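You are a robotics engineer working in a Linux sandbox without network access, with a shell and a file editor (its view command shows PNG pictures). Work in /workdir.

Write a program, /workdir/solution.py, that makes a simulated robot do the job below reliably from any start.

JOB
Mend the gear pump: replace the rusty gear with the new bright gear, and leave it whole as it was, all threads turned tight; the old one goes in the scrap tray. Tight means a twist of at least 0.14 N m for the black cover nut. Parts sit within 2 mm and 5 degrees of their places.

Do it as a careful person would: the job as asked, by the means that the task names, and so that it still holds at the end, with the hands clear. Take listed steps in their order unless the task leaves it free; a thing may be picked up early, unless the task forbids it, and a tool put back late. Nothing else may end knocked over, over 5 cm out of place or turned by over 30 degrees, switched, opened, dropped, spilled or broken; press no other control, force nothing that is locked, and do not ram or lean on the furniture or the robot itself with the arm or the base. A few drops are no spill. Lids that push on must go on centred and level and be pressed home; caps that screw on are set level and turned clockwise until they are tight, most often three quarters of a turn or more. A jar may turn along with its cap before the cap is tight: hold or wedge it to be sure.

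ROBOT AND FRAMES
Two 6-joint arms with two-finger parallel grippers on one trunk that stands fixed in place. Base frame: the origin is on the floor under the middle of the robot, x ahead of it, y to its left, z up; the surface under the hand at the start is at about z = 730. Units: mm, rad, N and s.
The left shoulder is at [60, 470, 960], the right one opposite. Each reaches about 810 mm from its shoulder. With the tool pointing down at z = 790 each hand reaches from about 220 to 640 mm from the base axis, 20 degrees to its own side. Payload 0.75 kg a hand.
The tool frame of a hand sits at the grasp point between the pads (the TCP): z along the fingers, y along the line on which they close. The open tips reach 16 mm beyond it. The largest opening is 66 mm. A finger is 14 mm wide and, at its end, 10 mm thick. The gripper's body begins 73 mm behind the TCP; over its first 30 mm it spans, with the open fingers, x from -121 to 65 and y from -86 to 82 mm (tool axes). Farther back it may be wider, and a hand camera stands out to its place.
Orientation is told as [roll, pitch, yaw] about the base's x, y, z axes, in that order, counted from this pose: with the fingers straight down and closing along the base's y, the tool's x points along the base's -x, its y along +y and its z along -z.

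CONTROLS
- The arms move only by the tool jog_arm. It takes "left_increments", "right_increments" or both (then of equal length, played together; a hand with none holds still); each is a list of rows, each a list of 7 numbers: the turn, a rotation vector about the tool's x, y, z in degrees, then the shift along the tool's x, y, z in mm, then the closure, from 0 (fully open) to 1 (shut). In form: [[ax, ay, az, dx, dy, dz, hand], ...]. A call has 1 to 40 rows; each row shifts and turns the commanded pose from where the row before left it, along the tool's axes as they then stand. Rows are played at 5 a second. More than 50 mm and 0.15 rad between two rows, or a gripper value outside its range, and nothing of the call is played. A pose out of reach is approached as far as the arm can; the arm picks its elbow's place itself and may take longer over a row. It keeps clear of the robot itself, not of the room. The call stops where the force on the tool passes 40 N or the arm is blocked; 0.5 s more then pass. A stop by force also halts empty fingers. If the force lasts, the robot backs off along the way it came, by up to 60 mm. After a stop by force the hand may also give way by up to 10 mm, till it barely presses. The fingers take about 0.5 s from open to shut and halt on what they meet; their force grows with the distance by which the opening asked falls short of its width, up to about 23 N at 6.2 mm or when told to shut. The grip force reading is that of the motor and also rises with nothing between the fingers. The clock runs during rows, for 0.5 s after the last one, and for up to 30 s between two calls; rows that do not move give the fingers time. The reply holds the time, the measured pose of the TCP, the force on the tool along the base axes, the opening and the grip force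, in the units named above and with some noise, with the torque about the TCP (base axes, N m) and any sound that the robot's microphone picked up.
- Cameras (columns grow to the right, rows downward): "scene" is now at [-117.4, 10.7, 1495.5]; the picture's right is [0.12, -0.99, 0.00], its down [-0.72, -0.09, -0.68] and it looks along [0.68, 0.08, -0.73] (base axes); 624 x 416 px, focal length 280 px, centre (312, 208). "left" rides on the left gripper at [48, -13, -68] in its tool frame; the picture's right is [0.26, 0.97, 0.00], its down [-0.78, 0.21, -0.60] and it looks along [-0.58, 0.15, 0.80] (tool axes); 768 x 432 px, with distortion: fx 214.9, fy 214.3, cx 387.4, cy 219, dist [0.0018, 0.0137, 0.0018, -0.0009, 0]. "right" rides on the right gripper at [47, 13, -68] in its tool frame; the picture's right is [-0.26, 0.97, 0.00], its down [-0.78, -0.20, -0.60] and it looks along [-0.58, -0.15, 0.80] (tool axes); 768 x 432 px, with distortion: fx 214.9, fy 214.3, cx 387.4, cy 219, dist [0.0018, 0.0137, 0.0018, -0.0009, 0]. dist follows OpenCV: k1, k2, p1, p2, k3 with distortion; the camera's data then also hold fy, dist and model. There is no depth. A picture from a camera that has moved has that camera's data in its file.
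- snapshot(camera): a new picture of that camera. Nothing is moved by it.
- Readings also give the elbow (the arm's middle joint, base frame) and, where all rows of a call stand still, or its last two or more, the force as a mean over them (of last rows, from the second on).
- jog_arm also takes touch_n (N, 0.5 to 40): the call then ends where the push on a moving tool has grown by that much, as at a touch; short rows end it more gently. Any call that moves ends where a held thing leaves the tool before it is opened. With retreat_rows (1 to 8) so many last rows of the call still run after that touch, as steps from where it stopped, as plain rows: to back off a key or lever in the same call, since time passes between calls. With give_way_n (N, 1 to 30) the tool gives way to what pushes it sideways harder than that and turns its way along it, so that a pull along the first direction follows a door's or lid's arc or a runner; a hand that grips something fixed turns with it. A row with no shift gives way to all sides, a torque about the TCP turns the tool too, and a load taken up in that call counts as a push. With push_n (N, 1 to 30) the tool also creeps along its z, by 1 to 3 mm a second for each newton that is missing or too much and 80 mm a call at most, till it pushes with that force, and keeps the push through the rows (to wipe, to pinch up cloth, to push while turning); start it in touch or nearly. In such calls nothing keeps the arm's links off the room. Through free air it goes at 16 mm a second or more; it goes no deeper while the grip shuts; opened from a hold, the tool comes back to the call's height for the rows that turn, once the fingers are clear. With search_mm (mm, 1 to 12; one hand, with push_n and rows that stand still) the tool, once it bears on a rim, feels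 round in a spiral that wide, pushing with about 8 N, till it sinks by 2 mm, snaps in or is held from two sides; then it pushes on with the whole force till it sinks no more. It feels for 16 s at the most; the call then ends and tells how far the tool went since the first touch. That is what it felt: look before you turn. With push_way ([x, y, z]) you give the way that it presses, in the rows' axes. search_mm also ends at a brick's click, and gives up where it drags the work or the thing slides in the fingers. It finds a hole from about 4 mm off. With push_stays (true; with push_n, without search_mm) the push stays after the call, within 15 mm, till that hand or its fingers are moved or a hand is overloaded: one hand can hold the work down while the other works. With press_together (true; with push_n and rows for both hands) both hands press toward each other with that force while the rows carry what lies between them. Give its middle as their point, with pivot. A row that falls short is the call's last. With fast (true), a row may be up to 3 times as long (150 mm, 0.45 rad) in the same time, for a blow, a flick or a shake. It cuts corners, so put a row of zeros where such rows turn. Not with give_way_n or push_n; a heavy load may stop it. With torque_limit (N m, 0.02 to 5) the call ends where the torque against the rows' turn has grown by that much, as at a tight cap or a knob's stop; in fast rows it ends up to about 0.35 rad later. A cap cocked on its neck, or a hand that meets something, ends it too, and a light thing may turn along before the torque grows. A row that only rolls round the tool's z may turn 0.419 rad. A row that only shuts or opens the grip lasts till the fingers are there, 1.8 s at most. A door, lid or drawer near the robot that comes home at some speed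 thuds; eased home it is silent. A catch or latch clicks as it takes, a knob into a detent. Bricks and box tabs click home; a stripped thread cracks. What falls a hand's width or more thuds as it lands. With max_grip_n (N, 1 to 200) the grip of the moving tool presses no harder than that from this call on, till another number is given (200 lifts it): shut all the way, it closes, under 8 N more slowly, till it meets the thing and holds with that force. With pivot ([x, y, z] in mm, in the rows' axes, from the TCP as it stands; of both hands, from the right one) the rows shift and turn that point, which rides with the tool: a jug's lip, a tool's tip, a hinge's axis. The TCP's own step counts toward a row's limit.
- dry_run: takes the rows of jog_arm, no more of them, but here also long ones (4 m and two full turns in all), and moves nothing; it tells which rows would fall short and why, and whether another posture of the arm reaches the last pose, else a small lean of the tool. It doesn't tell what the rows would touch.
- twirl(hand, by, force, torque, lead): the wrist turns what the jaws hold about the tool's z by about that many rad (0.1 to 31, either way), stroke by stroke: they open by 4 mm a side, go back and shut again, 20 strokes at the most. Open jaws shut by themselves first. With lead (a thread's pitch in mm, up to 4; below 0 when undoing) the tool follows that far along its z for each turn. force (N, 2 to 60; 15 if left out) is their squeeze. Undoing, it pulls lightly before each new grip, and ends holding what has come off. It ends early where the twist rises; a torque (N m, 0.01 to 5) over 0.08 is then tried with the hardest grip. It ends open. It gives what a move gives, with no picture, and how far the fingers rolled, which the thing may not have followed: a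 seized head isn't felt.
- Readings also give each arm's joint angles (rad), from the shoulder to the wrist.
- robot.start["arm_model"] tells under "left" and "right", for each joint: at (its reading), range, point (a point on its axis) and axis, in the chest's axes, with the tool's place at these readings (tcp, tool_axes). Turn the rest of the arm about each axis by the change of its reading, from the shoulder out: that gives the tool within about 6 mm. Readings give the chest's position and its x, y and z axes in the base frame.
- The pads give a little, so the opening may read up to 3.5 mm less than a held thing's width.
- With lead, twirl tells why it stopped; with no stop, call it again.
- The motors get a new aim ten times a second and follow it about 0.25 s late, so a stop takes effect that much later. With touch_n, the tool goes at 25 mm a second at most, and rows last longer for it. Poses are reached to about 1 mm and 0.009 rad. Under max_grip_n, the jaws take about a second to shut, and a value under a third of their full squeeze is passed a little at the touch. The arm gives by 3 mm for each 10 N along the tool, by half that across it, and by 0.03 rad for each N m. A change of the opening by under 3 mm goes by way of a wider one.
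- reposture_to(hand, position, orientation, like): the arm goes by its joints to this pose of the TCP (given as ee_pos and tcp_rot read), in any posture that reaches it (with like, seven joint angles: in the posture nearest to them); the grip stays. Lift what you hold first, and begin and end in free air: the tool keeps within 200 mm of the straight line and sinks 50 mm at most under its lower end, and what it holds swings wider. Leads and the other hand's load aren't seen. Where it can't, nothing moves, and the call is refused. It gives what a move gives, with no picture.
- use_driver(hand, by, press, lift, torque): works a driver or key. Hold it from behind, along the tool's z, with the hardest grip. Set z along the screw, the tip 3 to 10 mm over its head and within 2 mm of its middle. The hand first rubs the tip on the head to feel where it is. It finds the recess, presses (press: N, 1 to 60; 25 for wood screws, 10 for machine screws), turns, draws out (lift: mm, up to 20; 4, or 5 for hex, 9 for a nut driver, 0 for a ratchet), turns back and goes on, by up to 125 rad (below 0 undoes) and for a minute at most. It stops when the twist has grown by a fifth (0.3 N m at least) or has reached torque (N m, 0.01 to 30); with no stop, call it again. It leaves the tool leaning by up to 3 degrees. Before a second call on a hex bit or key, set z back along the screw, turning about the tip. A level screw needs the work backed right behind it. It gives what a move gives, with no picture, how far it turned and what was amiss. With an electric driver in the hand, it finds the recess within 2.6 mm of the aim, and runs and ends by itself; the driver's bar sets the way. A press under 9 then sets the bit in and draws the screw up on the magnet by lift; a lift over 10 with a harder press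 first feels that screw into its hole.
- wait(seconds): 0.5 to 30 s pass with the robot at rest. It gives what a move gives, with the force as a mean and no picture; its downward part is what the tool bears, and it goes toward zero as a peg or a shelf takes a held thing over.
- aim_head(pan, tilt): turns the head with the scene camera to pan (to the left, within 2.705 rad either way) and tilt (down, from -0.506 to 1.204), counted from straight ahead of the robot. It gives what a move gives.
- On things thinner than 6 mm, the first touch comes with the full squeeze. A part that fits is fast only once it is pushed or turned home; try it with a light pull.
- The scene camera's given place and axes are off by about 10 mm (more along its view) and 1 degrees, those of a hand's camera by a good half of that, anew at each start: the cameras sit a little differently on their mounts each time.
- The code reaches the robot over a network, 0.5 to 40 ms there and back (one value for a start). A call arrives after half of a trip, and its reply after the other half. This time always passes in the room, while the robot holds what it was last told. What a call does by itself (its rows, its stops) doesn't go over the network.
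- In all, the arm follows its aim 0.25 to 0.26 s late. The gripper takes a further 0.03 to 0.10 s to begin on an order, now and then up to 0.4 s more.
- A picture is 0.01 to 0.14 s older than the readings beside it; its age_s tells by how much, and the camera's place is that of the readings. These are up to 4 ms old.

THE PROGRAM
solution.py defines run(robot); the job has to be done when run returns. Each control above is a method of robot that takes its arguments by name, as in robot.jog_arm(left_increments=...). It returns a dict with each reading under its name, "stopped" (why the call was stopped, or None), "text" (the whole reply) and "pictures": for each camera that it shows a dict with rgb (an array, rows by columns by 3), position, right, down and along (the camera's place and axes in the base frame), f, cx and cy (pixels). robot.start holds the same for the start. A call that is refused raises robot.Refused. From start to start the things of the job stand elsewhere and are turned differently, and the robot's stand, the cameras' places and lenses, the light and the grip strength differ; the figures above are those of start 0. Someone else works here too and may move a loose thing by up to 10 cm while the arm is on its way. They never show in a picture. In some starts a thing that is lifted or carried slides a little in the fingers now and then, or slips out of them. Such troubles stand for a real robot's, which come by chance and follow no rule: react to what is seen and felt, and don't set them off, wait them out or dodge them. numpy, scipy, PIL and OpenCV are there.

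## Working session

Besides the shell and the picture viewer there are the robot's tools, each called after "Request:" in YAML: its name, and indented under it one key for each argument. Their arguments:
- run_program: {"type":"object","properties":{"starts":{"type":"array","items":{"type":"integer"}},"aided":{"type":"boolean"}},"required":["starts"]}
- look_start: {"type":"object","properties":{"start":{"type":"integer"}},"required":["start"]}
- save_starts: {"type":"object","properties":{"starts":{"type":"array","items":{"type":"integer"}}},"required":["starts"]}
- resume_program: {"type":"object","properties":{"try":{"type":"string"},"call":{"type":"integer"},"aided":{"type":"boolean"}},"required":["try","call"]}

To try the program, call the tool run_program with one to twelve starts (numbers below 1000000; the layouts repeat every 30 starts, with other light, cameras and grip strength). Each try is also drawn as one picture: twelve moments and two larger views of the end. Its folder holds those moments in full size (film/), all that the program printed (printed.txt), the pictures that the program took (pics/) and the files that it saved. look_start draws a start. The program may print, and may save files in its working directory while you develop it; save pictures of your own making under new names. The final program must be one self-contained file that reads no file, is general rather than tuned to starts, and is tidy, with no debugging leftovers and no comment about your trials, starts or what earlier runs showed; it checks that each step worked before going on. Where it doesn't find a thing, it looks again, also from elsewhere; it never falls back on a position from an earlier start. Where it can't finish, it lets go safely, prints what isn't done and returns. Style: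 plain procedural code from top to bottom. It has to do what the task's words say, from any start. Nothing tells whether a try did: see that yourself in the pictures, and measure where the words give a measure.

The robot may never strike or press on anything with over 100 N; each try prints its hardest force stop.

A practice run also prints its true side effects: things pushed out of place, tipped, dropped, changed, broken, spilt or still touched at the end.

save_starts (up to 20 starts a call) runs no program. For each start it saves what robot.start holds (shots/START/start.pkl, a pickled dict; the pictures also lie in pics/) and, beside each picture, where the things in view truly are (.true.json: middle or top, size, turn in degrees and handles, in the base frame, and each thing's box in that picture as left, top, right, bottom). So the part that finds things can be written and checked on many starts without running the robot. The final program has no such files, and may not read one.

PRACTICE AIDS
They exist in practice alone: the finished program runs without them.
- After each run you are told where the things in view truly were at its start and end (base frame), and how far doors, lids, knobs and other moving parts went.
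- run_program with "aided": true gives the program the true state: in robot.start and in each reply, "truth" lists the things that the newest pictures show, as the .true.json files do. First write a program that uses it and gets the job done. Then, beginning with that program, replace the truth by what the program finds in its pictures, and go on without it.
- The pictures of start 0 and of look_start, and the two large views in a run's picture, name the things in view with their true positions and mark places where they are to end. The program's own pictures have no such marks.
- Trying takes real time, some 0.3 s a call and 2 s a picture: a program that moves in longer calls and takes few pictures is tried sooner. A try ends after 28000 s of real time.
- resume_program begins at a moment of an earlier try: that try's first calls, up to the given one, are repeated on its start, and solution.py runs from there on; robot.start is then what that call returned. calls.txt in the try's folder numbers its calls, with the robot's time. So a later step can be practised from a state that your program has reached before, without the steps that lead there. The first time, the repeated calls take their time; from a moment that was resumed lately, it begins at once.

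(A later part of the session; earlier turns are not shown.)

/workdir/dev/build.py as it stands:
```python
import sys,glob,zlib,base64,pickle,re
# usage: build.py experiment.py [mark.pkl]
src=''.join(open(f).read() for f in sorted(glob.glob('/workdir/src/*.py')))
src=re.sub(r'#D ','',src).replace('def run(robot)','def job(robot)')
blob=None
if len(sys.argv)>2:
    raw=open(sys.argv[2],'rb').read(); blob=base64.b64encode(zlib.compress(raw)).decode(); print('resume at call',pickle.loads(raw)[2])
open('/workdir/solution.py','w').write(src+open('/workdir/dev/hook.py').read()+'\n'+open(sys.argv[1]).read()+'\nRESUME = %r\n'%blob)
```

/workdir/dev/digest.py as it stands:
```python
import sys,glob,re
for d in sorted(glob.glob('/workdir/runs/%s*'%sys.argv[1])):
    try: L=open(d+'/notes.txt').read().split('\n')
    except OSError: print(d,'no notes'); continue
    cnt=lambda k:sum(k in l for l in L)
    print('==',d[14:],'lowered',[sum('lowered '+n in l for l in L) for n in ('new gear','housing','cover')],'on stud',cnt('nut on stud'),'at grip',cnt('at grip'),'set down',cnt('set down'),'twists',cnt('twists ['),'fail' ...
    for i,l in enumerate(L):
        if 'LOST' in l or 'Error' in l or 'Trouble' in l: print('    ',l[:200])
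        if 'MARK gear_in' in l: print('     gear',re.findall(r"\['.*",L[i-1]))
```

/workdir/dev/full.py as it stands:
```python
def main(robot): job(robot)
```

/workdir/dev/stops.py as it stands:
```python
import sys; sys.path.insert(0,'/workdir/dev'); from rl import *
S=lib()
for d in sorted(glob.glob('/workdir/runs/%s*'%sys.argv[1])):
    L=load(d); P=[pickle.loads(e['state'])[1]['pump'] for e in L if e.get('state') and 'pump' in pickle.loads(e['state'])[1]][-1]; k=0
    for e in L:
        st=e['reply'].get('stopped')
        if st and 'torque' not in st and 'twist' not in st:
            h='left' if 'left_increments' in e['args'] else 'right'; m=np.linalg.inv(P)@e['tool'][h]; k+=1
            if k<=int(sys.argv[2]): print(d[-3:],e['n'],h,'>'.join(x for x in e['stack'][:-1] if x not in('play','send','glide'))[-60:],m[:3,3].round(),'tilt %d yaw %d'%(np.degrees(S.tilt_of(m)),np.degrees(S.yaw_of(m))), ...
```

Request:
run_program:
  starts: [320,321,322,323,324,325,326,327,328,329,330,331]
  aided: true

```text
start 320: the program ran to its end; ended at 1504 s after 952 calls; force stops 0; side effects: none; picture: runs/041_start320/film.png
truly, at the start (base frame, mm): bright gear middle [439.0, -98.0, 764.0], turned -117.0 degrees; blue gear housing middle [425.0, 70.0, 792.0], turned -90.0 degrees; gold pump cover middle [425.0, 70.0, 814.0], turned -90.0 degrees; black cover nut middle [425.0, 116.0, 827.0], turned -90.0 degrees; black cover nut middle [407.0, 27.0, 827.0], turned -90.0 degrees; black cover nut middle [442.0, 27.0, 827.0], turned -90.0 degrees; scrap tray top [310.0, -70.0, 734.0], turned -128.0 degrees; scrap tray middle [310.0, -70.0, 744.0], turned -128.0 degrees; gear carton middle [439.0, -98.0, 740.0], turned -117.0 degrees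; forged piston middle [315.0, -341.0, 791.0], turned -90.0 degrees; yellow nut driver middle [495.0, 230.0, 804.0], turned -90.0 degrees; gear pump leaflet middle [666.0, 36.0, 863.0], turned -94.0 degrees; red pin button middle [315.0, -447.0, 747.0], turned 90.0 degrees
truly, at the end (base frame, mm): blue gear housing middle [425.0, 70.0, 792.0], turned -90.0 degrees; gold pump cover middle [425.0, 70.0, 814.0], turned -90.0 degrees; black cover nut middle [425.0, 116.0, 827.0], turned 136.0 degrees; black cover nut middle [407.0, 27.0, 827.0], turned 130.0 degrees; black cover nut middle [442.0, 27.0, 827.0], turned 131.0 degrees; rusty gear middle [309.0, -70.0, 748.0], turned -48.0 degrees; scrap tray top [310.0, -70.0, 734.0], turned -128.0 degrees; forged piston middle [315.0, -341.0, 791.0], turned -90.0 degrees; black guide plate middle [293.0, 478.0, 764.0], turned -90.0 degrees; red pin button middle [315.0, -447.0, 747.0], turned 90.0 degrees; steel wrist pin middle [315.0, -495.0, 769.0], turned 90.0 degrees; rocker stud middle [285.0, 538.0, 761.0], turned 90.0 degrees; rocker stud middle [285.0, 574.0, 761.0], turned 90.0 degrees; silver spring retainer middle [285.0, 615.0, 758.0], turned 90.0 degrees; yellow nut driver middle [495.0, 230.0, 804.0], turned -90.0 degrees; scrap tray middle [310.0, -70.0, 744.0], turned -128.0 degrees
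The first nut stands 0.26 N m, as read at the wrist.
The second nut stands 0.26 N m, as read at the wrist.
The third nut stands 0.26 N m, as read at the wrist.
The pump is mended.
calls 952 cpu 189

start 321: the program ran to its end; ended at 1495 s after 977 calls; force stops 0; side effects: none; picture: runs/041_start321/film.png
truly, at the start (base frame, mm): bright gear middle [465.0, -139.0, 764.0], turned -75.0 degrees; blue gear housing middle [425.0, 70.0, 792.0], turned -90.0 degrees; gold pump cover middle [425.0, 70.0, 814.0], turned -90.0 degrees; black cover nut middle [425.0, 116.0, 827.0], turned -90.0 degrees; black cover nut middle [407.0, 27.0, 827.0], turned -90.0 degrees; scrap tray top [333.0, -137.0, 734.0], turned -54.0 degrees; scrap tray middle [333.0, -137.0, 744.0], turned -54.0 degrees; forged piston middle [315.0, -341.0, 791.0], turned -90.0 degrees; gear carton middle [465.0, -139.0, 740.0], turned -75.0 degrees; yellow nut driver middle [495.0, 230.0, 804.0], turned -90.0 degrees; red pin button middle [315.0, -447.0, 747.0], turned 90.0 degrees; steel wrist pin middle [315.0, -495.0, 769.0], turned 90.0 degrees
truly, at the end (base frame, mm): blue gear housing middle [425.0, 70.0, 792.0], turned -90.0 degrees; gold pump cover middle [425.0, 70.0, 814.0], turned -90.0 degrees; black cover nut middle [425.0, 116.0, 827.0], turned 133.0 degrees; black cover nut middle [407.0, 27.0, 827.0], turned 127.0 degrees; black cover nut middle [442.0, 27.0, 827.0], turned 129.0 degrees; rusty gear middle [333.0, -138.0, 748.0], turned 15.0 degrees; scrap tray top [333.0, -137.0, 734.0], turned -54.0 degrees; forged piston middle [315.0, -341.0, 791.0], turned -90.0 degrees; black guide plate middle [293.0, 478.0, 764.0], turned -90.0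 degrees; red pin button middle [315.0, -447.0, 747.0], turned 90.0 degrees; rocker stud middle [285.0, 538.0, 761.0], turned 90.0 degrees; steel wrist pin middle [315.0, -495.0, 769.0], turned 90.0 degrees; rocker stud middle [285.0, 574.0, 761.0], turned 90.0 degrees; scrap tray middle [333.0, -137.0, 744.0], turned -54.0 degrees; silver spring retainer middle [285.0, 615.0, 758.0], turned 90.0 degrees; yellow nut driver middle [495.0, 230.0, 804.0], turned -90.0 degrees
The first nut stands 0.24 N m, as read at the wrist.
The second nut stands 0.20 N m, as read at the wrist.
The third nut stands 0.21 N m, as read at the wrist.
The pump is mended.
calls 977 cpu 163

start 322: the program ran to its end; ended at 1531 s after 995 calls; force stops 0; side effects: none; picture: runs/041_start322/film.png
truly, at the start (base frame, mm): bright gear middle [444.0, -166.0, 764.0], turned -76.0 degrees; blue gear housing middle [425.0, 70.0, 792.0], turned -90.0 degrees; gold pump cover middle [425.0, 70.0, 814.0], turned -90.0 degrees; black cover nut middle [425.0, 116.0, 827.0], turned -90.0 degrees; black cover nut middle [407.0, 27.0, 827.0], turned -90.0 degrees; black cover nut middle [442.0, 27.0, 827.0], turned -90.0 degrees; scrap tray top [281.0, -35.0, 734.0], turned -67.0 degrees; scrap tray middle [281.0, -35.0, 744.0], turned -67.0 degrees; yellow nut driver middle [495.0, 230.0, 804.0], turned -90.0 degrees; gear carton middle [444.0, -166.0, 740.0], turned -76.0 degrees; forged piston middle [315.0, -341.0, 791.0], turned -90.0 degrees; gear pump leaflet middle [676.0, 16.0, 863.0], turned -78.0 degrees; black guide plate middle [293.0, 478.0, 764.0], turned -90.0 degrees; red pin button middle [315.0, -447.0, 747.0], turned 90.0 degrees; rocker stud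 middle [285.0, 538.0, 761.0], turned 90.0 degrees
truly, at the end (base frame, mm): blue gear housing middle [426.0, 70.0, 792.0], turned -90.0 degrees; gold pump cover middle [426.0, 70.0, 814.0], turned -90.0 degrees; black cover nut middle [425.0, 116.0, 827.0], turned 133.0 degrees; black cover nut middle [407.0, 27.0, 827.0], turned 128.0 degrees; black cover nut middle [442.0, 27.0, 827.0], turned 129.0 degrees; rusty gear middle [282.0, -36.0, 748.0], turned 39.0 degrees; scrap tray top [282.0, -36.0, 734.0], turned -67.0 degrees; forged piston middle [315.0, -341.0, 791.0], turned -90.0 degrees; black guide plate middle [293.0, 478.0, 764.0], turned -90.0 degrees; red pin button middle [315.0, -447.0, 747.0], turned 90.0 degrees; steel wrist pin middle [315.0, -495.0, 769.0], turned 90.0 degrees; rocker stud middle [285.0, 538.0, 761.0], turned 90.0 degrees; rocker stud middle [285.0, 574.0, 761.0], turned 90.0 degrees; silver spring retainer middle [285.0, 615.0, 758.0], turned 90.0 degrees; yellow nut driver middle [495.0, 230.0, 804.0], turned -90.0 degrees; gear carton middle [444.0, -166.0, 740.0], turned -76.0 degrees
The first nut stands 0.28 N m, as read at the wrist.
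The second nut stands 0.28 N m, as read at the wrist.
The third nut stands 0.27 N m, as read at the wrist.
The pump is mended.
calls 995 cpu 150

start 323: the program ran to its end; ended at 1525 s after 960 calls; force stops 0; side effects: none; picture: runs/041_start323/film.png
truly, at the start (base frame, mm): bright gear middle [426.0, -109.0, 764.0], turned -97.0 degrees; blue gear housing middle [425.0, 70.0, 792.0], turned -90.0 degrees; gold pump cover middle [425.0, 70.0, 814.0], turned -90.0 degrees; black cover nut middle [425.0, 116.0, 827.0], turned -90.0 degrees; black cover nut middle [407.0, 27.0, 827.0], turned -90.0 degrees; scrap tray top [317.0, -141.0, 734.0], turned -66.0 degrees; scrap tray middle [317.0, -141.0, 744.0], turned -66.0 degrees; gear carton middle [426.0, -109.0, 740.0], turned -97.0 degrees; yellow nut driver middle [495.0, 230.0, 804.0], turned -90.0 degrees; forged piston middle [315.0, -341.0, 791.0], turned -90.0 degrees; red pin button middle [315.0, -447.0, 747.0], turned 90.0 degrees; gear pump leaflet middle [710.0, 86.0, 863.0], turned -87.0 degrees; black guide plate middle [293.0, 478.0, 764.0], turned -90.0 degrees
truly, at the end (base frame, mm): blue gear housing middle [425.0, 70.0, 792.0], turned -90.0 degrees; gold pump cover middle [425.0, 70.0, 814.0], turned -90.0 degrees; black cover nut middle [425.0, 116.0, 827.0], turned 130.0 degrees; black cover nut middle [407.0, 27.0, 827.0], turned 126.0 degrees; black cover nut middle [442.0, 27.0, 827.0], turned 127.0 degrees; rusty gear middle [316.0, -142.0, 748.0], turned 16.0 degrees; scrap tray top [317.0, -142.0, 734.0], turned -66.0 degrees; forged piston middle [315.0, -341.0, 791.0], turned -90.0 degrees; black guide plate middle [293.0, 478.0, 764.0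], turned -90.0 degrees; red pin button middle [315.0, -447.0, 747.0], turned 90.0 degrees; steel wrist pin middle [315.0, -495.0, 769.0], turned 90.0 degrees; rocker stud middle [285.0, 538.0, 761.0], turned 90.0 degrees; rocker stud middle [285.0, 574.0, 761.0], turned 90.0 degrees; scrap tray middle [317.0, -142.0, 744.0], turned -66.0 degrees; silver spring retainer middle [285.0, 615.0, 758.0], turned 90.0 degrees; yellow nut driver middle [495.0, 230.0, 804.0], turned -90.0 degrees
The first nut stands 0.27 N m, as read at the wrist.
The second nut stands 0.27 N m, as read at the wrist.
The third nut stands 0.27 N m, as read at the wrist.
The pump is mended.
calls 960 cpu 170

start 324: the program ran to its end; ended at 1446 s after 905 calls; force stops 0; side effects: none; picture: runs/041_start324/film.png
truly, at the start (base frame, mm): bright gear middle [431.0, -121.0, 764.0], turned -114.0 degrees; blue gear housing middle [425.0, 70.0, 792.0], turned -90.0 degrees; gold pump cover middle [425.0, 70.0, 814.0], turned -90.0 degrees; black cover nut middle [425.0, 116.0, 827.0], turned -90.0 degrees; black cover nut middle [407.0, 27.0, 827.0], turned -90.0 degrees; black cover nut middle [442.0, 27.0, 827.0], turned -90.0 degrees; scrap tray top [310.0, -115.0, 734.0], turned -76.0 degrees; yellow nut driver middle [495.0, 230.0, 804.0], turned -90.0 degrees; scrap tray middle [310.0, -115.0, 744.0], turned -76.0 degrees; gear carton middle [431.0, -121.0, 740.0], turned -114.0 degrees; forged piston middle [315.0, -341.0, 791.0], turned -90.0 degrees; gear pump leaflet middle [644.0, 28.0, 863.0], turned -95.0 degrees; black guide plate middle [293.0, 478.0, 764.0], turned -90.0 degrees; red pin button middle [315.0, -447.0, 747.0], turned 90.0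 degrees; rocker stud middle [285.0, 538.0, 761.0], turned 90.0 degrees; steel wrist pin middle [315.0, -495.0, 769.0], turned 90.0 degrees
truly, at the end (base frame, mm): blue gear housing middle [425.0, 70.0, 792.0], turned -90.0 degrees; gold pump cover middle [425.0, 70.0, 814.0], turned -90.0 degrees; black cover nut middle [425.0, 116.0, 827.0], turned 133.0 degrees; black cover nut middle [407.0, 27.0, 827.0], turned 130.0 degrees; black cover nut middle [443.0, 27.0, 827.0], turned 132.0 degrees; rusty gear middle [307.0, -107.0, 748.0], turned -99.0 degrees; scrap tray top [310.0, -115.0, 734.0], turned -77.0 degrees; forged piston middle [315.0, -341.0, 791.0], turned -90.0 degrees; black guide plate middle [293.0, 478.0, 764.0], turned -90.0 degrees; red pin button middle [315.0, -447.0, 747.0], turned 90.0 degrees; steel wrist pin middle [315.0, -495.0, 769.0], turned 90.0 degrees; rocker stud middle [285.0, 538.0, 761.0], turned 90.0 degrees; rocker stud middle [285.0, 574.0, 761.0], turned 90.0 degrees; silver spring retainer middle [285.0, 615.0, 758.0], turned 90.0 degrees; yellow nut driver middle [495.0, 230.0, 804.0], turned -90.0 degrees; scrap tray middle [310.0, -115.0, 744.0], turned -77.0 degrees
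The first nut stands 0.30 N m, as read at the wrist.
The second nut stands 0.28 N m, as read at the wrist.
The third nut stands 0.29 N m, as read at the wrist.
The pump is mended.
calls 905 cpu 180

start 325: the program ran to its end; ended at 1606 s after 952 calls; force stops 0; side effects: none; picture: runs/041_start325/film.png
truly, at the start (base frame, mm): bright gear middle [473.0, -19.0, 764.0], turned -96.0 degrees; blue gear housing middle [475.0, 121.0, 792.0], turned -90.0 degrees; gold pump cover middle [475.0, 121.0, 814.0], turned -90.0 degrees; black cover nut middle [475.0, 166.0, 827.0], turned -90.0 degrees; black cover nut middle [457.0, 77.0, 827.0], turned -90.0 degrees; black cover nut middle [492.0, 77.0, 827.0], turned -90.0 degrees; scrap tray top [297.0, 54.0, 734.0], turned -98.0 degrees; gear carton middle [473.0, -19.0, 740.0], turned -96.0 degrees; scrap tray middle [297.0, 54.0, 744.0], turned -98.0 degrees; forged piston middle [365.0, -291.0, 791.0], turned -90.0 degrees; yellow nut driver middle [545.0, 280.0, 804.0], turned -90.0 degrees; black guide plate middle [343.0, 528.0, 764.0], turned -90.0 degrees; red pin button middle [365.0, -397.0, 747.0], turned 90.0 degrees
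truly, at the end (base frame, mm): blue gear housing middle [475.0, 121.0, 792.0], turned -90.0 degrees; gold pump cover middle [475.0, 120.0, 814.0], turned -90.0 degrees; black cover nut middle [475.0, 166.0, 827.0], turned 146.0 degrees; black cover nut middle [457.0, 77.0, 827.0], turned 138.0 degrees; black cover nut middle [492.0, 77.0, 827.0], turned 127.0 degrees; rusty gear middle [301.0, 54.0, 748.0], turned -6.0 degrees; scrap tray top [298.0, 54.0, 734.0], turned -98.0 degrees; forged piston middle [365.0, -291.0, 791.0], turned -90.0 degrees; steel wrist pin middle [365.0, -445.0, 769.0], turned 90.0 degrees; red pin button middle [365.0, -397.0, 747.0], turned 90.0 degrees; black guide plate middle [343.0, 528.0, 764.0], turned -90.0 degrees; rocker stud middle [335.0, 588.0, 761.0], turned 90.0 degrees; rocker stud middle [335.0, 624.0, 761.0], turned 90.0 degrees; yellow nut driver middle [545.0, 280.0, 804.0], turned -90.0 degrees; silver spring retainer middle [335.0, 665.0, 758.0], turned 90.0 degrees; scrap tray middle [298.0, 54.0, 744.0], turned -98.0 degrees
The first nut stands 0.27 N m, as read at the wrist.
The second nut stands 0.28 N m, as read at the wrist.
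The third nut stands 0.26 N m, as read at the wrist.
The pump is mended.
calls 952 cpu 305

start 326: the program ran to its end; ended at 1557 s after 966 calls; force stops 0; side effects: none; picture: runs/041_start326/film.png
truly, at the start (base frame, mm): bright gear middle [452.0, -100.0, 764.0], turned -124.0 degrees; blue gear housing middle [425.0, 70.0, 792.0], turned -90.0 degrees; gold pump cover middle [425.0, 70.0, 814.0], turned -90.0 degrees; black cover nut middle [425.0, 116.0, 827.0], turned -90.0 degrees; black cover nut middle [407.0, 27.0, 827.0], turned -90.0 degrees; scrap tray top [309.0, -163.0, 734.0], turned -60.0 degrees; scrap tray middle [309.0, -163.0, 744.0], turned -60.0 degrees; yellow nut driver middle [495.0, 230.0, 804.0], turned -90.0 degrees; gear carton middle [452.0, -100.0, 740.0], turned -124.0 degrees; forged piston middle [315.0, -341.0, 791.0], turned -90.0 degrees; gear pump leaflet middle [657.0, 11.0, 863.0], turned -83.0 degrees; red pin button middle [315.0, -447.0, 747.0], turned 90.0 degrees; black guide plate middle [293.0, 478.0, 764.0], turned -90.0 degrees; steel wrist pin middle [315.0, -495.0, 769.0], turned 90.0 degrees
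truly, at the end (base frame, mm): blue gear housing middle [425.0, 70.0, 792.0], turned -90.0 degrees; gold pump cover middle [425.0, 70.0, 814.0], turned -90.0 degrees; black cover nut middle [425.0, 116.0, 827.0], turned 133.0 degrees; black cover nut middle [407.0, 27.0, 827.0], turned 129.0 degrees; black cover nut middle [442.0, 27.0, 827.0], turned 114.0 degrees; rusty gear middle [308.0, -161.0, 748.0], turned -22.0 degrees; scrap tray top [309.0, -163.0, 734.0], turned -60.0 degrees; forged piston middle [315.0, -341.0, 791.0], turned -90.0 degrees; black guide plate middle [293.0, 478.0, 764.0], turned -90.0 degrees; red pin button middle [315.0, -447.0, 747.0], turned 90.0 degrees; steel wrist pin middle [315.0, -495.0, 769.0], turned 90.0 degrees; rocker stud middle [285.0, 538.0, 761.0], turned 90.0 degrees; rocker stud middle [285.0, 574.0, 761.0], turned 90.0 degrees; scrap tray middle [309.0, -163.0, 744.0], turned -60.0 degrees; yellow nut driver middle [495.0, 230.0, 804.0], turned -90.0 degrees; silver spring retainer middle [285.0, 615.0, 758.0], turned 90.0 degrees
The first nut stands 0.27 N m, as read at the wrist.
The second nut stands 0.29 N m, as read at the wrist.
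The third nut stands 0.26 N m, as read at the wrist.
The pump is mended.
calls 966 cpu 196

start 327: the program ran to its end; ended at 1474 s after 912 calls; force stops 0; side effects: none; picture: runs/041_start327/film.png
truly, at the start (base frame, mm): bright gear middle [485.0, -79.0, 764.0], turned -87.0 degrees; blue gear housing middle [425.0, 70.0, 792.0], turned -90.0 degrees; gold pump cover middle [425.0, 70.0, 814.0], turned -90.0 degrees; black cover nut middle [425.0, 116.0, 827.0], turned -90.0 degrees; black cover nut middle [407.0, 27.0, 827.0], turned -90.0 degrees; black cover nut middle [442.0, 27.0, 827.0], turned -90.0 degrees; scrap tray top [330.0, -89.0, 734.0], turned -23.0 degrees; yellow nut driver middle [495.0, 230.0, 804.0], turned -90.0 degrees; scrap tray middle [330.0, -89.0, 744.0], turned -23.0 degrees; forged piston middle [315.0, -341.0, 791.0], turned -90.0 degrees; gear carton middle [485.0, -79.0, 740.0], turned -87.0 degrees; gear pump leaflet middle [631.0, -18.0, 863.0], turned -88.0 degrees; black guide plate middle [293.0, 478.0, 764.0], turned -90.0 degrees; rocker stud middle [285.0, 538.0, 761.0], turned 90.0 degrees
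truly, at the end (base frame, mm): blue gear housing middle [425.0, 70.0, 792.0], turned -90.0 degrees; gold pump cover middle [425.0, 70.0, 814.0], turned -90.0 degrees; black cover nut middle [425.0, 116.0, 827.0], turned 131.0 degrees; black cover nut middle [408.0, 27.0, 827.0], turned 127.0 degrees; black cover nut middle [442.0, 27.0, 827.0], turned 38.0 degrees; rusty gear middle [333.0, -89.0, 748.0], turned -79.0 degrees; scrap tray top [330.0, -91.0, 734.0], turned -23.0 degrees; forged piston middle [315.0, -341.0, 791.0], turned -90.0 degrees; black guide plate middle [293.0, 478.0, 764.0], turned -90.0 degrees; red pin button middle [315.0, -447.0, 747.0], turned 90.0 degrees; steel wrist pin middle [315.0, -495.0, 769.0], turned 90.0 degrees; rocker stud middle [285.0, 538.0, 761.0], turned 90.0 degrees; rocker stud middle [285.0, 574.0, 761.0], turned 90.0 degrees; silver spring retainer middle [285.0, 615.0, 758.0], turned 90.0 degrees; yellow nut driver middle [495.0, 230.0, 804.0], turned -90.0 degrees; scrap tray middle [330.0, -91.0, 744.0], turned -23.0 degrees
The first nut stands 0.27 N m, as read at the wrist.
The second nut stands 0.27 N m, as read at the wrist.
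The third nut stands 0.26 N m, as read at the wrist.
The pump is mended.
calls 912 cpu 204

start 328: the program ran to its end; ended at 1499 s after 892 calls; force stops 0; side effects: none; picture: runs/041_start328/film.png
truly, at the start (base frame, mm): bright gear middle [454.0, -113.0, 764.0], turned -71.0 degrees; blue gear housing middle [425.0, 70.0, 792.0], turned -90.0 degrees; gold pump cover middle [425.0, 70.0, 814.0], turned -90.0 degrees; black cover nut middle [425.0, 116.0, 827.0], turned -90.0 degrees; black cover nut middle [407.0, 27.0, 827.0], turned -90.0 degrees; black cover nut middle [442.0, 27.0, 827.0], turned -90.0 degrees; scrap tray top [301.0, -125.0, 734.0], turned -90.0 degrees; yellow nut driver middle [495.0, 230.0, 804.0], turned -90.0 degrees; scrap tray middle [301.0, -125.0, 744.0], turned -90.0 degrees; gear carton middle [454.0, -113.0, 740.0], turned -71.0 degrees; forged piston middle [315.0, -341.0, 791.0], turned -90.0 degrees; black guide plate middle [293.0, 478.0, 764.0], turned -90.0 degrees; gear pump leaflet middle [682.0, 72.0, 863.0], turned -80.0 degrees; rocker stud middle [285.0, 538.0, 761.0], turned 90.0 degrees
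truly, at the end (base frame, mm): blue gear housing middle [425.0, 70.0, 792.0], turned -90.0 degrees; gold pump cover middle [425.0, 70.0, 814.0], turned -90.0 degrees; black cover nut middle [425.0, 116.0, 827.0], turned 131.0 degrees; black cover nut middle [408.0, 27.0, 827.0], turned 116.0 degrees; black cover nut middle [443.0, 27.0, 827.0], turned 129.0 degrees; rusty gear middle [300.0, -121.0, 748.0], turned -16.0 degrees; scrap tray top [302.0, -126.0, 734.0], turned -90.0 degrees; forged piston middle [315.0, -341.0, 791.0], turned -90.0 degrees; black guide plate middle [293.0, 478.0, 764.0], turned -90.0 degrees; red pin button middle [315.0, -447.0, 747.0], turned 90.0 degrees; steel wrist pin middle [315.0, -495.0, 769.0], turned 90.0 degrees; rocker stud middle [285.0, 538.0, 761.0], turned 90.0 degrees; rocker stud middle [285.0, 574.0, 761.0], turned 90.0 degrees; yellow nut driver middle [495.0, 230.0, 804.0], turned -90.0 degrees; silver spring retainer middle [285.0, 615.0, 758.0], turned 90.0 degrees; scrap tray middle [302.0, -126.0, 744.0], turned -90.0 degrees
The first nut stands 0.27 N m, as read at the wrist.
The second nut stands 0.27 N m, as read at the wrist.
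The third nut stands 0.27 N m, as read at the wrist.
The pump is mended.
calls 892 cpu 205

start 329: the program ran to its end; ended at 1494 s after 930 calls; force stops 1, the hardest at 40 N; side effects: none; picture: runs/041_start329/film.png
truly, at the start (base frame, mm): bright gear middle [434.0, -95.0, 764.0], turned -75.0 degrees; blue gear housing middle [425.0, 120.0, 792.0], turned -90.0 degrees; gold pump cover middle [425.0, 120.0, 814.0], turned -90.0 degrees; black cover nut middle [425.0, 166.0, 827.0], turned -90.0 degrees; black cover nut middle [407.0, 77.0, 827.0], turned -90.0 degrees; black cover nut middle [442.0, 77.0, 827.0], turned -90.0 degrees; scrap tray top [273.0, -38.0, 734.0], turned -90.0 degrees; scrap tray middle [273.0, -38.0, 744.0], turned -90.0 degrees; gear carton middle [434.0, -95.0, 740.0], turned -75.0 degrees; forged piston middle [315.0, -291.0, 791.0], turned -90.0 degrees; yellow nut driver middle [495.0, 280.0, 804.0], turned -90.0 degrees; gear pump leaflet middle [675.0, 59.0, 863.0], turned -74.0 degrees; red pin button middle [315.0, -397.0, 747.0], turned 90.0 degrees
truly, at the end (base frame, mm): blue gear housing middle [425.0, 120.0, 792.0], turned -90.0 degrees; gold pump cover middle [425.0, 120.0, 814.0], turned -90.0 degrees; black cover nut middle [425.0, 166.0, 827.0], turned 134.0 degrees; black cover nut middle [407.0, 77.0, 827.0], turned 130.0 degrees; black cover nut middle [442.0, 77.0, 827.0], turned 132.0 degrees; rusty gear middle [274.0, -38.0, 748.0], turned 2.0 degrees; scrap tray top [273.0, -38.0, 734.0], turned -90.0 degrees; forged piston middle [315.0, -291.0, 791.0], turned -90.0 degrees; steel wrist pin middle [315.0, -445.0, 769.0], turned 90.0 degrees; red pin button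 middle [315.0, -397.0, 747.0], turned 90.0 degrees; black guide plate middle [293.0, 528.0, 764.0], turned -90.0 degrees; yellow nut driver middle [495.0, 280.0, 804.0], turned -90.0 degrees; rocker stud middle [285.0, 588.0, 761.0], turned 90.0 degrees; rocker stud middle [285.0, 624.0, 761.0], turned 90.0 degrees; silver spring retainer middle [285.0, 665.0, 758.0], turned 90.0 degrees; gear carton middle [434.0, -95.0, 740.0], turned -75.0 degrees
The first nut stands 0.28 N m, as read at the wrist.
The second nut stands 0.27 N m, as read at the wrist.
The third nut stands 0.27 N m, as read at the wrist.
The pump is mended.
calls 930 cpu 189

start 330: the program ran to its end; ended at 1464 s after 914 calls; force stops 1, the hardest at 45 N; side effects: none; picture: runs/041_start330/film.png
truly, at the start (base frame, mm): bright gear middle [484.0, -128.0, 764.0], turned -99.0 degrees; blue gear housing middle [425.0, 70.0, 792.0], turned -90.0 degrees; gold pump cover middle [425.0, 70.0, 814.0], turned -90.0 degrees; black cover nut middle [425.0, 116.0, 827.0], turned -90.0 degrees; black cover nut middle [407.0, 27.0, 827.0], turned -90.0 degrees; black cover nut middle [442.0, 27.0, 827.0], turned -90.0 degrees; scrap tray top [334.0, -110.0, 734.0], turned 162.0 degrees; yellow nut driver middle [495.0, 230.0, 804.0], turned -90.0 degrees; scrap tray middle [334.0, -110.0, 744.0], turned 162.0 degrees; forged piston middle [315.0, -341.0, 791.0], turned -90.0 degrees; gear carton middle [484.0, -128.0, 740.0], turned -99.0 degrees; black guide plate middle [293.0, 478.0, 764.0], turned -90.0 degrees; gear pump leaflet middle [688.0, 103.0, 863.0], turned -81.0 degrees; red pin button middle [315.0, -447.0, 747.0], turned 90.0 degrees; rocker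 stud middle [285.0, 538.0, 761.0], turned 90.0 degrees; steel wrist pin middle [315.0, -495.0, 769.0], turned 90.0 degrees
truly, at the end (base frame, mm): blue gear housing middle [424.0, 71.0, 792.0], turned -90.0 degrees; gold pump cover middle [426.0, 70.0, 814.0], turned -90.0 degrees; black cover nut middle [425.0, 116.0, 827.0], turned 133.0 degrees; black cover nut middle [408.0, 27.0, 827.0], turned 128.0 degrees; black cover nut middle [442.0, 27.0, 827.0], turned 128.0 degrees; rusty gear middle [329.0, -108.0, 748.0], turned -92.0 degrees; scrap tray top [328.0, -108.0, 734.0], turned 162.0 degrees; forged piston middle [315.0, -341.0, 791.0], turned -90.0 degrees; black guide plate middle [293.0, 478.0, 764.0], turned -90.0 degrees; red pin button middle [315.0, -447.0, 747.0], turned 90.0 degrees; steel wrist pin middle [315.0, -495.0, 769.0], turned 90.0 degrees; rocker stud middle [285.0, 538.0, 761.0], turned 90.0 degrees; rocker stud middle [285.0, 574.0, 761.0], turned 90.0 degrees; silver spring retainer middle [285.0, 615.0, 758.0], turned 90.0 degrees; yellow nut driver middle [495.0, 230.0, 804.0], turned -90.0 degrees; scrap tray middle [328.0, -108.0, 744.0], turned 162.0 degrees
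The first nut stands 0.26 N m, as read at the wrist.
The second nut stands 0.29 N m, as read at the wrist.
The third nut stands 0.26 N m, as read at the wrist.
The pump is mended.
calls 914 cpu 177

start 331: the program ran to its end; ended at 1399 s after 886 calls; force stops 0; side effects: none; picture: runs/041_start331/film.png
truly, at the start (base frame, mm): bright gear middle [407.0, -144.0, 764.0], turned -78.0 degrees; blue gear housing middle [425.0, 70.0, 792.0], turned -90.0 degrees; gold pump cover middle [425.0, 70.0, 814.0], turned -90.0 degrees; black cover nut middle [425.0, 116.0, 827.0], turned -90.0 degrees; black cover nut middle [407.0, 27.0, 827.0], turned -90.0 degrees; black cover nut middle [442.0, 27.0, 827.0], turned -90.0 degrees; scrap tray top [328.0, 8.0, 734.0], turned 90.0 degrees; scrap tray middle [328.0, 8.0, 744.0], turned 90.0 degrees; gear carton middle [407.0, -144.0, 740.0], turned -78.0 degrees; yellow nut driver middle [495.0, 230.0, 804.0], turned -90.0 degrees; forged piston middle [315.0, -341.0, 791.0], turned -90.0 degrees
truly, at the end (base frame, mm): blue gear housing middle [425.0, 70.0, 792.0], turned -90.0 degrees; gold pump cover middle [425.0, 70.0, 814.0], turned -90.0 degrees; black cover nut middle [425.0, 116.0, 827.0], turned -161.0 degrees; black cover nut middle [407.0, 27.0, 827.0], turned 133.0 degrees; black cover nut middle [442.0, 27.0, 827.0], turned 117.0 degrees; rusty gear middle [328.0, 8.0, 748.0], turned 10.0 degrees; scrap tray top [328.0, 8.0, 734.0], turned 90.0 degrees; forged piston middle [315.0, -341.0, 791.0], turned -90.0 degrees; black guide plate middle [293.0, 478.0, 764.0], turned -90.0 degrees; red pin button middle [315.0, -447.0, 747.0], turned 90.0 degrees; steel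 wrist pin middle [315.0, -495.0, 769.0], turned 90.0 degrees; rocker stud middle [285.0, 538.0, 761.0], turned 90.0 degrees; rocker stud middle [285.0, 574.0, 761.0], turned 90.0 degrees; yellow nut driver middle [495.0, 230.0, 804.0], turned -90.0 degrees; silver spring retainer middle [285.0, 615.0, 758.0], turned 90.0 degrees; gear carton middle [407.0, -144.0, 740.0], turned -78.0 degrees
The first nut stands 0.26 N m, as read at the wrist.
The second nut stands 0.27 N m, as read at the wrist.
The third nut stands 0.29 N m, as read at the wrist.
The pump is mended.
calls 886 cpu 159
```

```bash
cd /workdir && cp /tmp/final_040.py solution.py; python dev/digest.py 041; python dev/stops.py 041 4; grep -h "twists \[" runs/041_start321/notes.txt | cut -c1-220; echo; grep -n "run down\|first turn\|twists" runs/041_start331/notes.txt | head -14 | cut -c1-200
```

```text
== 041_start320 lowered [1, 1, 4] on stud 3 at grip 11 set down 8 twists 6 fail 0 regrip 0 blind 0 noload 0
     gear ["['[0, 16, 15] y-90 t0', '[0, -16, 15] y-144 t0']"]
== 041_start321 lowered [1, 1, 1] on stud 3 at grip 11 set down 8 twists 6 fail 0 regrip 3 blind 0 noload 0
     gear ["['[0, 16, 15] y-90 t0', '[0, -16, 15] y107 t0']"]
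== 041_start322 lowered [1, 1, 1] on stud 3 at grip 14 set down 8 twists 6 fail 0 regrip 1 blind 0 noload 0
     gear ["['[0, 16, 15] y-90 t0', '[0, -16, 15] y179 t0']"]
     533: LOST housing [-97.81  79.28  87.99   1.44   1.   -14.77] ['[-123, 111, -33] y7 t0']
== 041_start323 lowered [1, 1, 1] on stud 3 at grip 12 set down 8 twists 6 fail 0 regrip 1 blind 0 noload 0
     gear ["['[0, 16, 15] y-90 t0', '[0, -16, 15] y179 t0']"]
     604: LOST housing [-91.64  68.36  85.87   1.38   1.42 -21.87] ['[-129, 50, -33] y-48 t0']
== 041_start324 lowered [1, 1, 2] on stud 3 at grip 10 set down 7 twists 6 fail 0 regrip 4 blind 0 noload 0
     gear ["['[0, 16, 15] y-90 t0', '[0, -16, 15] y180 t0']"]
== 041_start325 lowered [1, 1, 1] on stud 3 at grip 10 set down 7 twists 6 fail 0 regrip 5 blind 3 noload 0
     gear ["['[0, 15, 15] y-90 t0', '[0, -17, 15] y144 t0']"]
== 041_start326 lowered [1, 1, 1] on stud 3 at grip 11 set down 8 twists 6 fail 0 regrip 7 blind 0 noload 0
     gear ["['[0, 16, 15] y-90 t0', '[0, -16, 15] y71 t0']"]
== 041_start327 lowered [1, 1, 1] on stud 3 at grip 10 set down 8 twists 6 fail 0 regrip 4 blind 0 noload 0
     gear ["['[0, 16, 15] y-90 t0', '[0, -16, 15] y108 t0']"]
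== 041_start328 lowered [1, 1, 1] on stud 3 at grip 10 set down 8 twists 6 fail 0 regrip 0 blind 1 noload 0
     gear ["['[0, 16, 15] y-90 t0', '[0, -16, 15] y108 t0']"]
== 041_start329 lowered [1, 1, 1] on stud 5 at grip 10 set down 7 twists 6 fail 0 regrip 2 blind 0 noload 3
     gear ["['[0, 16, 15] y-90 t0', '[0, -16, 15] y-145 t0']"]
== 041_start330 lowered [1, 1, 1] on stud 3 at grip 11 set down 8 twists 6 fail 0 regrip 2 blind 0 noload 1
     gear ["['[0, 16, 15] y-90 t0', '[0, -16, 15] y35 t0']"]
== 041_start331 lowered [1, 1, 1] on stud 3 at grip 10 set down 7 twists 6 fail 0 regrip 2 blind 1 noload 0
     gear ["['[0, 16, 15] y-90 t0', '[0, -16, 15] y-36 t0']"]
322 532 left mend>fit>lower_onto>travel [-98.  79.  88.] tilt 1 yaw -14 [5.1, -5.3, -2.1] stopped in row 9 (left hand): the held t
323 603 left mend>fit>lower_onto>travel [-92.  68.  86.] tilt 1 yaw -21 [4.4, -5.8, -1.0] stopped in row 10 (left hand): the held 
329 672 left job>mend>succeeds>fit_nut>start_nut>roll [-1. 45. 70.] tilt 0 yaw -136 [-3.3, 3.0, -1.0] stopped in row 26 (left hand): the force
330 737 left succeeds>fit_nut>get_hold>pick_up>jaws [-155.  253.  -29.] tilt 0 yaw 0 [-0.3, -0.5, -0.5] stopped in row 1 (left hand): the force 
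757: twists [0.   0.2  0.26 0.22 0.24 0.2  0.19] 12.35 13.4 [ -0.96  45.96  64.68  -0.03   0.32 -26.59]
769: twists [0.   0.28 0.21 0.23 0.22 0.19 0.23 0.16 0.19] 12.35 13.9 [-0.02 45.53 65.14 -0.13 -0.02 25.85]
857: twists [0.   0.11 0.14 0.19 0.22 0.21 0.19 0.21 0.2  0.15] 12.35 13.6 [-18.02 -42.86  62.69   0.05  -0.11  23.94]
868: twists [0.   0.21 0.19 0.19 0.19 0.21 0.15] 12.35 13.4 [-18.39 -43.7   64.69  -0.07   0.13  83.41]
956: twists [0.   0.24 0.19 0.19 0.16 0.16 0.2 ] 12.25 13.3 [ 16.65 -43.62  65.28   0.02   0.11  27.72]
966: twists [0.   0.23 0.2  0.2  0.15 0.18] 12.25 13.3 [ 17.32 -43.83  65.46  -0.45   0.01  87.01]

163:649: first turn [  -0.01   45.75   69.08    2.45    1.47 -171.98] [-1.9  1.4 -1.1] 12.4
164:659: run down 599.49 12.1 [   1.54   47.08   68.39    0.17    0.12 -170.22] 0.02
165:663: run down 899.26 12.2 [   1.28   46.82   68.39    0.05    0.01 -170.06] -0.03
166:667: run down 1199.09 11.8 [   1.78   46.85   66.83    0.28   -0.01 -170.22] 0.0
167:671: run down 1498.74 12.2 [   0.58   46.09   66.55    0.11   -0.05 -170.06] 0.01
168:675: run down 1798.4 12.2 [   1.78   46.33   65.82    0.22   -0.18 -169.54] 0.04
169:679: run down 2098.11 12.0 [   1.92   46.7    64.99    0.39   -0.15 -169.13] 0.04
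170:686: twists [0.   0.14 0.25 0.26] 12.2 12.0 [-1.09 45.33 64.48  0.07  0.19 48.7 ]
171:686: run down 2180.5 12.0 [-1.09 45.33 64.48  0.07  0.19 48.7 ] 0.26
172:692: twists [0.   0.16 0.23 0.32] 12.2 12.3 [  0.48  45.16  64.17  -0.37   0.25 106.22]
173:692: run down 2184.69 12.3 [  0.48  45.16  64.17  -0.37   0.25 106.22] 0.32
183:727: first turn [-19.25 -44.09  67.53  -0.25  -2.88 179.11] [ 0.4 -2.6 -0.5] 12.3
184:741: run down 599.49 12.0 [ -18.63  -44.06   68.32   -0.06   -0.07 -179.48] 0.0
185:746: run down 899.08 12.2 [ -18.7   -43.97   65.79   -0.17    0.08 -179.2 ] 0.0
```

```bash
cd /workdir && awk -F: '$1>=640 && $1<=725' runs/041_start329/notes.txt | grep -v "seen \[" | cut -c1-190; python dev/rl.py 041_start329 660 680 left | cut -c1-260; echo; awk -F: '$1>=715 && $1<=760' runs/041_start330/notes.txt | grep -v "seen \[" | cut -c1-190;  python dev/rl.py 041_start330 730 742 left | cut -c1-300
```

```text
641: sight cover [(0.78, array([ 0.18,  0.13, 36.36]), 0, 0), (0.69, array([ 0.23,  0.17, 36.28]), -180, 0)] ['[0, 0, 37] y-90 t0']
641: MARK cover_on
643: sight first nut [(1.0, array([-127.2 ,  248.12,  -42.35]), 0, 0), (1.0, array([-127.2 ,  248.11,  -42.35]), 1, 0)] ['[-127, 249, -42] y29 t0', '[-88, 248, -42] y30 t0', '[-159, 247, -42
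645: sight first nut [(1.0, array([-127.29,  247.87,  -43.31]), 1, 0), (1.0, array([-127.29,  247.87,  -43.31]), 1, 0)] ['[-127, 249, -42] y29 t0', '[-88, 248, -42] y30 t0', '[-159, 247, -42
655: at grip first nut [-0.46  0.48 -0.03  0.49  0.55 -0.31] [-126.84  247.38  -30.77   -0.5    -0.55   -0.42]
658: load first nut None None None
660: load first nut None None None
663: load first nut None None None
664: pump view left 0.94
670: nut on stud [ 0.12 -0.1  51.52] [ 0.8 -1.   7.4]
672: first turn [  -1.15   45.1    70.21    0.54    0.97 -136.42] [-3.3  3.  -1. ] 12.2
678: load first nut 0.9 [ 0.26 -1.65  0.05] [ 0.67  0.07 17.91]
679: pump view left 0.88
688: nut on stud [ 0.45 -0.29 51.19] [ 2.9 -2.5 12.3]
690: first turn [  -0.39   45.51   68.62    0.7    -0.32 -174.72] [0.2 1.  2.6] 12.2
699: run down 599.49 11.8 [   0.37   46.03   67.91    0.1    -0.07 -173.95] -0.01
703: run down 899.26 12.3 [   0.28   45.65   67.97   -0.07   -0.12 -173.49] 0.02
707: run down 1199.14 12.2 [   0.63   45.81   67.03    0.03   -0.01 -173.03] 0.06
711: run down 1498.74 12.1 [  -0.07   45.17   65.56    0.03   -0.01 -172.57] 0.0
715: run down 1798.34 12.2 [  -0.25   45.63   64.77   -0.18   -0.22 -171.72] 0.03
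719: run down 2097.54 12.2 [   0.97   45.83   64.78    0.06   -0.46 -170.34] 0.05
660 snap left
661 jog_a play 15 P [424.  169.1 870.1] [-0.8 -1.1 -0.4] F [-4.6, 4.9, -0.3] T [-0.09, -0.17, -0.03] w 12.2 33.5   
662 jog_a roll 6 P [423.9 166.8 870.2] [ -1.5   0.2 125.7] F [-5.6, 4.1, 0.2] T [-0.07, -0.09, -0.03] w 12.2 33.4   
663 snap left
664 snap left
665 jog_a play 4 P [417.1 169.9 856.7] [  1.1  -1.4 125.6] F [1.2, -0.5, 1.6] T [0.14, 0.17, 0.0] w 12.2 32.8   
666 jog_a play 2 P [417.4 170.4 852. ] [  1.4  -1.5 125.9] F [-4.1, 3.5, 0.8] T [0.04, 0.1, 0.01] w 12.2 32.9   
667 jog_a play 2 P [419.7 170.1 850.1] [  0.7  -1.8 125.9] F [-0.5, 1.5, 2.1] T [0.1, 0.11, -0.01] w 12.2 32.7   
668 jog_a play 2 P [420.4 169.6 849. ] [  0.3  -1.4 126.3] F [2.3, -1.2, 1.5] T [0.11, 0.09, 0.0] w 12.2 33.0   
669 jog_a play 2 P [419.7 169.7 846.7] [  0.7  -1.3 125.9] F [-1.1, 1.3, 1.5] T [-0.04, -0.03, 0.02] w 12.2 33.2   
670 jog_a play 2 P [419.4 169.9 845.9] [  0.7  -1.3 125.9] F [0.8, -1.0, 7.4] T [0.07, 0.14, 0.04] w 12.2 32.8   
671 jog_a play 1 P [419.1 170.2 845.9] [  0.8  -1.4 125.9] F [-4.4, 3.6, -1.0] T [-0.09, -0.12, -0.02] w 12.2 32.5   
672 jog_a roll 27 P [419.9 167.4 846.2] [   0.5    1.  -135.8] F [-3.3, 3.0, -1.0] T [-0.12, -0.09, -0.06] w 12.2 32.9 {'torque_limit': 0.15} stopped in row 26 (left hand): the force on the tool passed its limit at 40 N (the readings are from after the stop); 
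673 jog_a play 1 P [420.4 167.  847.2] [   0.7    0.7 -135.8] F [4.1, -2.3, -1.1] T [0.02, 0.08, 0.04] w 12.2 33.4   ['stops so far: 1, the hardest at 40 N']
674 jog_a play 2 P [420.3 166.6 847.2] [   0.6    0.6 -135.8] F [3.0, -3.1, -2.6] T [0.05, 0.03, 0.01] w 12.2 33.0   ['stops so far: 1, the hardest at 40 N']
675 jog_a play 2 P [421.1 165.9 851.5] [   1.    -0.2 -135.7] F [6.8, -6.1, -1.6] T [0.06, 0.1, 0.01] w 12.2 33.5   ['stops so far: 1, the hardest at 40 N']
676 jog_a play 4 P [421.5 165.6 862.2] [   1.1   -0.5 -135.6] F [0.0, -0.3, -3.4] T [-0.08, -0.09, -0.02] w 12.2 33.0   ['stops so far: 1, the hardest at 40 N']
677 jog_a roll 12 P [421.7 165.6 863.3] [ -0.9  -0.7 125.3] F [2.3, -1.7, -1.8] T [0.0, 0.02, 0.02] w 12.2 33.1   ['stops so far: 1, the hardest at 40 N']
678 snap left
679 snap left
680 jog_a play 3 P [419.5 167.5 857.1] [ -1.1   0.1 125.3] F [4.4, -4.5, -1.7] T [0.13, 0.08, 0.0] w 12.2 32.9   ['stops so far: 1, the hardest at 40 N']

719: twists [0.   0.27 0.28] 12.25 12.4 [ -0.59  44.77  64.63  -0.28   0.12 100.86]
719: run down 2182.68 12.4 [ -0.59  44.77  64.63  -0.28   0.12 100.86] 0.28
724: sight second nut [(1.0, array([-158.23,  250.12,  -41.77]), 0, 0), (1.0, array([-158.25,  250.12,  -41.72]), 1, 0)] ['[-159, 250, -42] y30 t0', '[-87, 248, -42] y29 t0']
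726: sight second nut [(1.0, array([-158.36,  250.55,  -41.72]), 1, 0), (1.0, array([-158.46,  250.48,  -41.51]), 1, 0)] ['[-159, 250, -42] y30 t0', '[-87, 248, -42] y29 t0']
735: at grip second nut [-1.5   0.44 -0.79  0.33  0.04  0.15] [-156.89  250.09  -28.38   -0.33   -0.03   -0.3 ]
737: bad width 15.9 12.99
741: sight second nut [(1.0, array([-158.56,  252.95,  -41.62]), 0, 0), (1.0, array([-158.59,  252.95,  -41.57]), 2, 0)] ['[-159, 252, -42] y30 t0', '[-87, 248, -42] y29 t0']
743: sight second nut [(1.0, array([-158.53,  253.2 ,  -41.47]), 0, 0), (1.0, array([-158.58,  253.2 ,  -41.38]), 1, 0)] ['[-159, 252, -42] y30 t0', '[-87, 248, -42] y29 t0']
752: at grip second nut [-0.49  0.43 -0.35  0.52  0.67  0.12] [-158.04  252.76  -28.62   -0.53   -0.66   -0.03]
755: load second nut 0.85 [ 0.1   0.   -0.13] [ 0.32  0.01 17.6 ]
757: load second nut 0.85 [ 0.11 -0.18 -0.02] [ 0.09  0.01 17.88]
760: load second nut 0.85 [-0.07 -0.08  0.25] [ 0.06  0.07 17.93]
730 jog_a play 2 P [263.6 320.1 760.9] [-0.3 -0.1  0. ] F [1.2, -1.6, 3.2] T [0.07, 0.09, -0.02] w 24.5 0.0   
731 jog_a play 2 P [263.4 320.2 758.3] [-0.3 -0.   0. ] F [0.8, -0.7, 2.9] T [0.11, 0.12, -0.01] w 24.5 0.1   
732 jog_a play 2 P [264.9 319.9 755.3] [-0.6 -0.4  0.4] F [1.0, -1.5, 3.1] T [0.07, 0.11, -0.04] w 24.5 0.0   
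733 jog_a play 2 P [264.9 320.  752.8] [-0.6 -0.4  0.4] F [0.3, -1.8, 2.9] T [0.09, 0.12, -0.06] w 24.5 0.0   
734 jog_a play 2 P [264.8 320.7 750.1] [-0.6 -0.4 -0.1] F [0.2, -0.9, 3.6] T [0.11, 0.14, 0.0] w 24.5 0.1   
735 jog_a play 2 P [266.2 319.6 747.8] [-0.3 -0.   0.1] F [-4.4, 2.4, 1.7] T [-0.11, -0.13, -0.02] w 24.5 0.1   
736 jog_a play 1 P [267.5 317.8 747. ] [-0.8 -0.5  0.7] F [0.8, 0.1, 2.8] T [0.14, 0.13, -0.07] w 24.5 0.3   
737 jog_a play 3 P [267.9 322.5 747.2] [-0.4 -0.2  0.5] F [-0.3, -0.5, -0.5] T [0.06, -0.06, 0.0] w 15.9 0.8  stopped in row 1 (left hand): the force on the tool passed its limit at 45 N (the readings are from after the stop); the commanded pose is now the measured one ['stops so far: 1, the hardest
738 jog_a play 3 P [267.3 323.7 747.2] [-0.  -0.   0.5] F [-1.6, 1.2, 0.0] T [-0.08, -0.11, 0.05] w 24.1 0.1   ['stops so far: 1, the hardest at 45 N']
739 jog_a play 6 P [265.8 323.8 791.1] [-0.3 -0.   0.4] F [-0.9, -0.2, -5.4] T [-0.07, -0.12, -0.02] w 24.1 0.1   ['stops so far: 1, the hardest at 45 N']
740 jog_a play 5 P [263.3 322.3 811.4] [0.2 0.4 0.2] F [-1.7, 2.0, -1.6] T [-0.06, -0.07, 0.01] w 65.9 0.1   ['stops so far: 1, the hardest at 45 N']
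741 snap left
742 jog_a play 7 P [264.5 324.1 771. ] [ 0.3 -0.   0.7] F [3.0, 0.1, 2.3] T [0.07, 0.15, 0.03] w 23.9 0.0   ['stops so far: 1, the hardest at 45 N']
```

```bash
cd /workdir && python dev/build.py dev/full.py && echo built
```

```text
built
```

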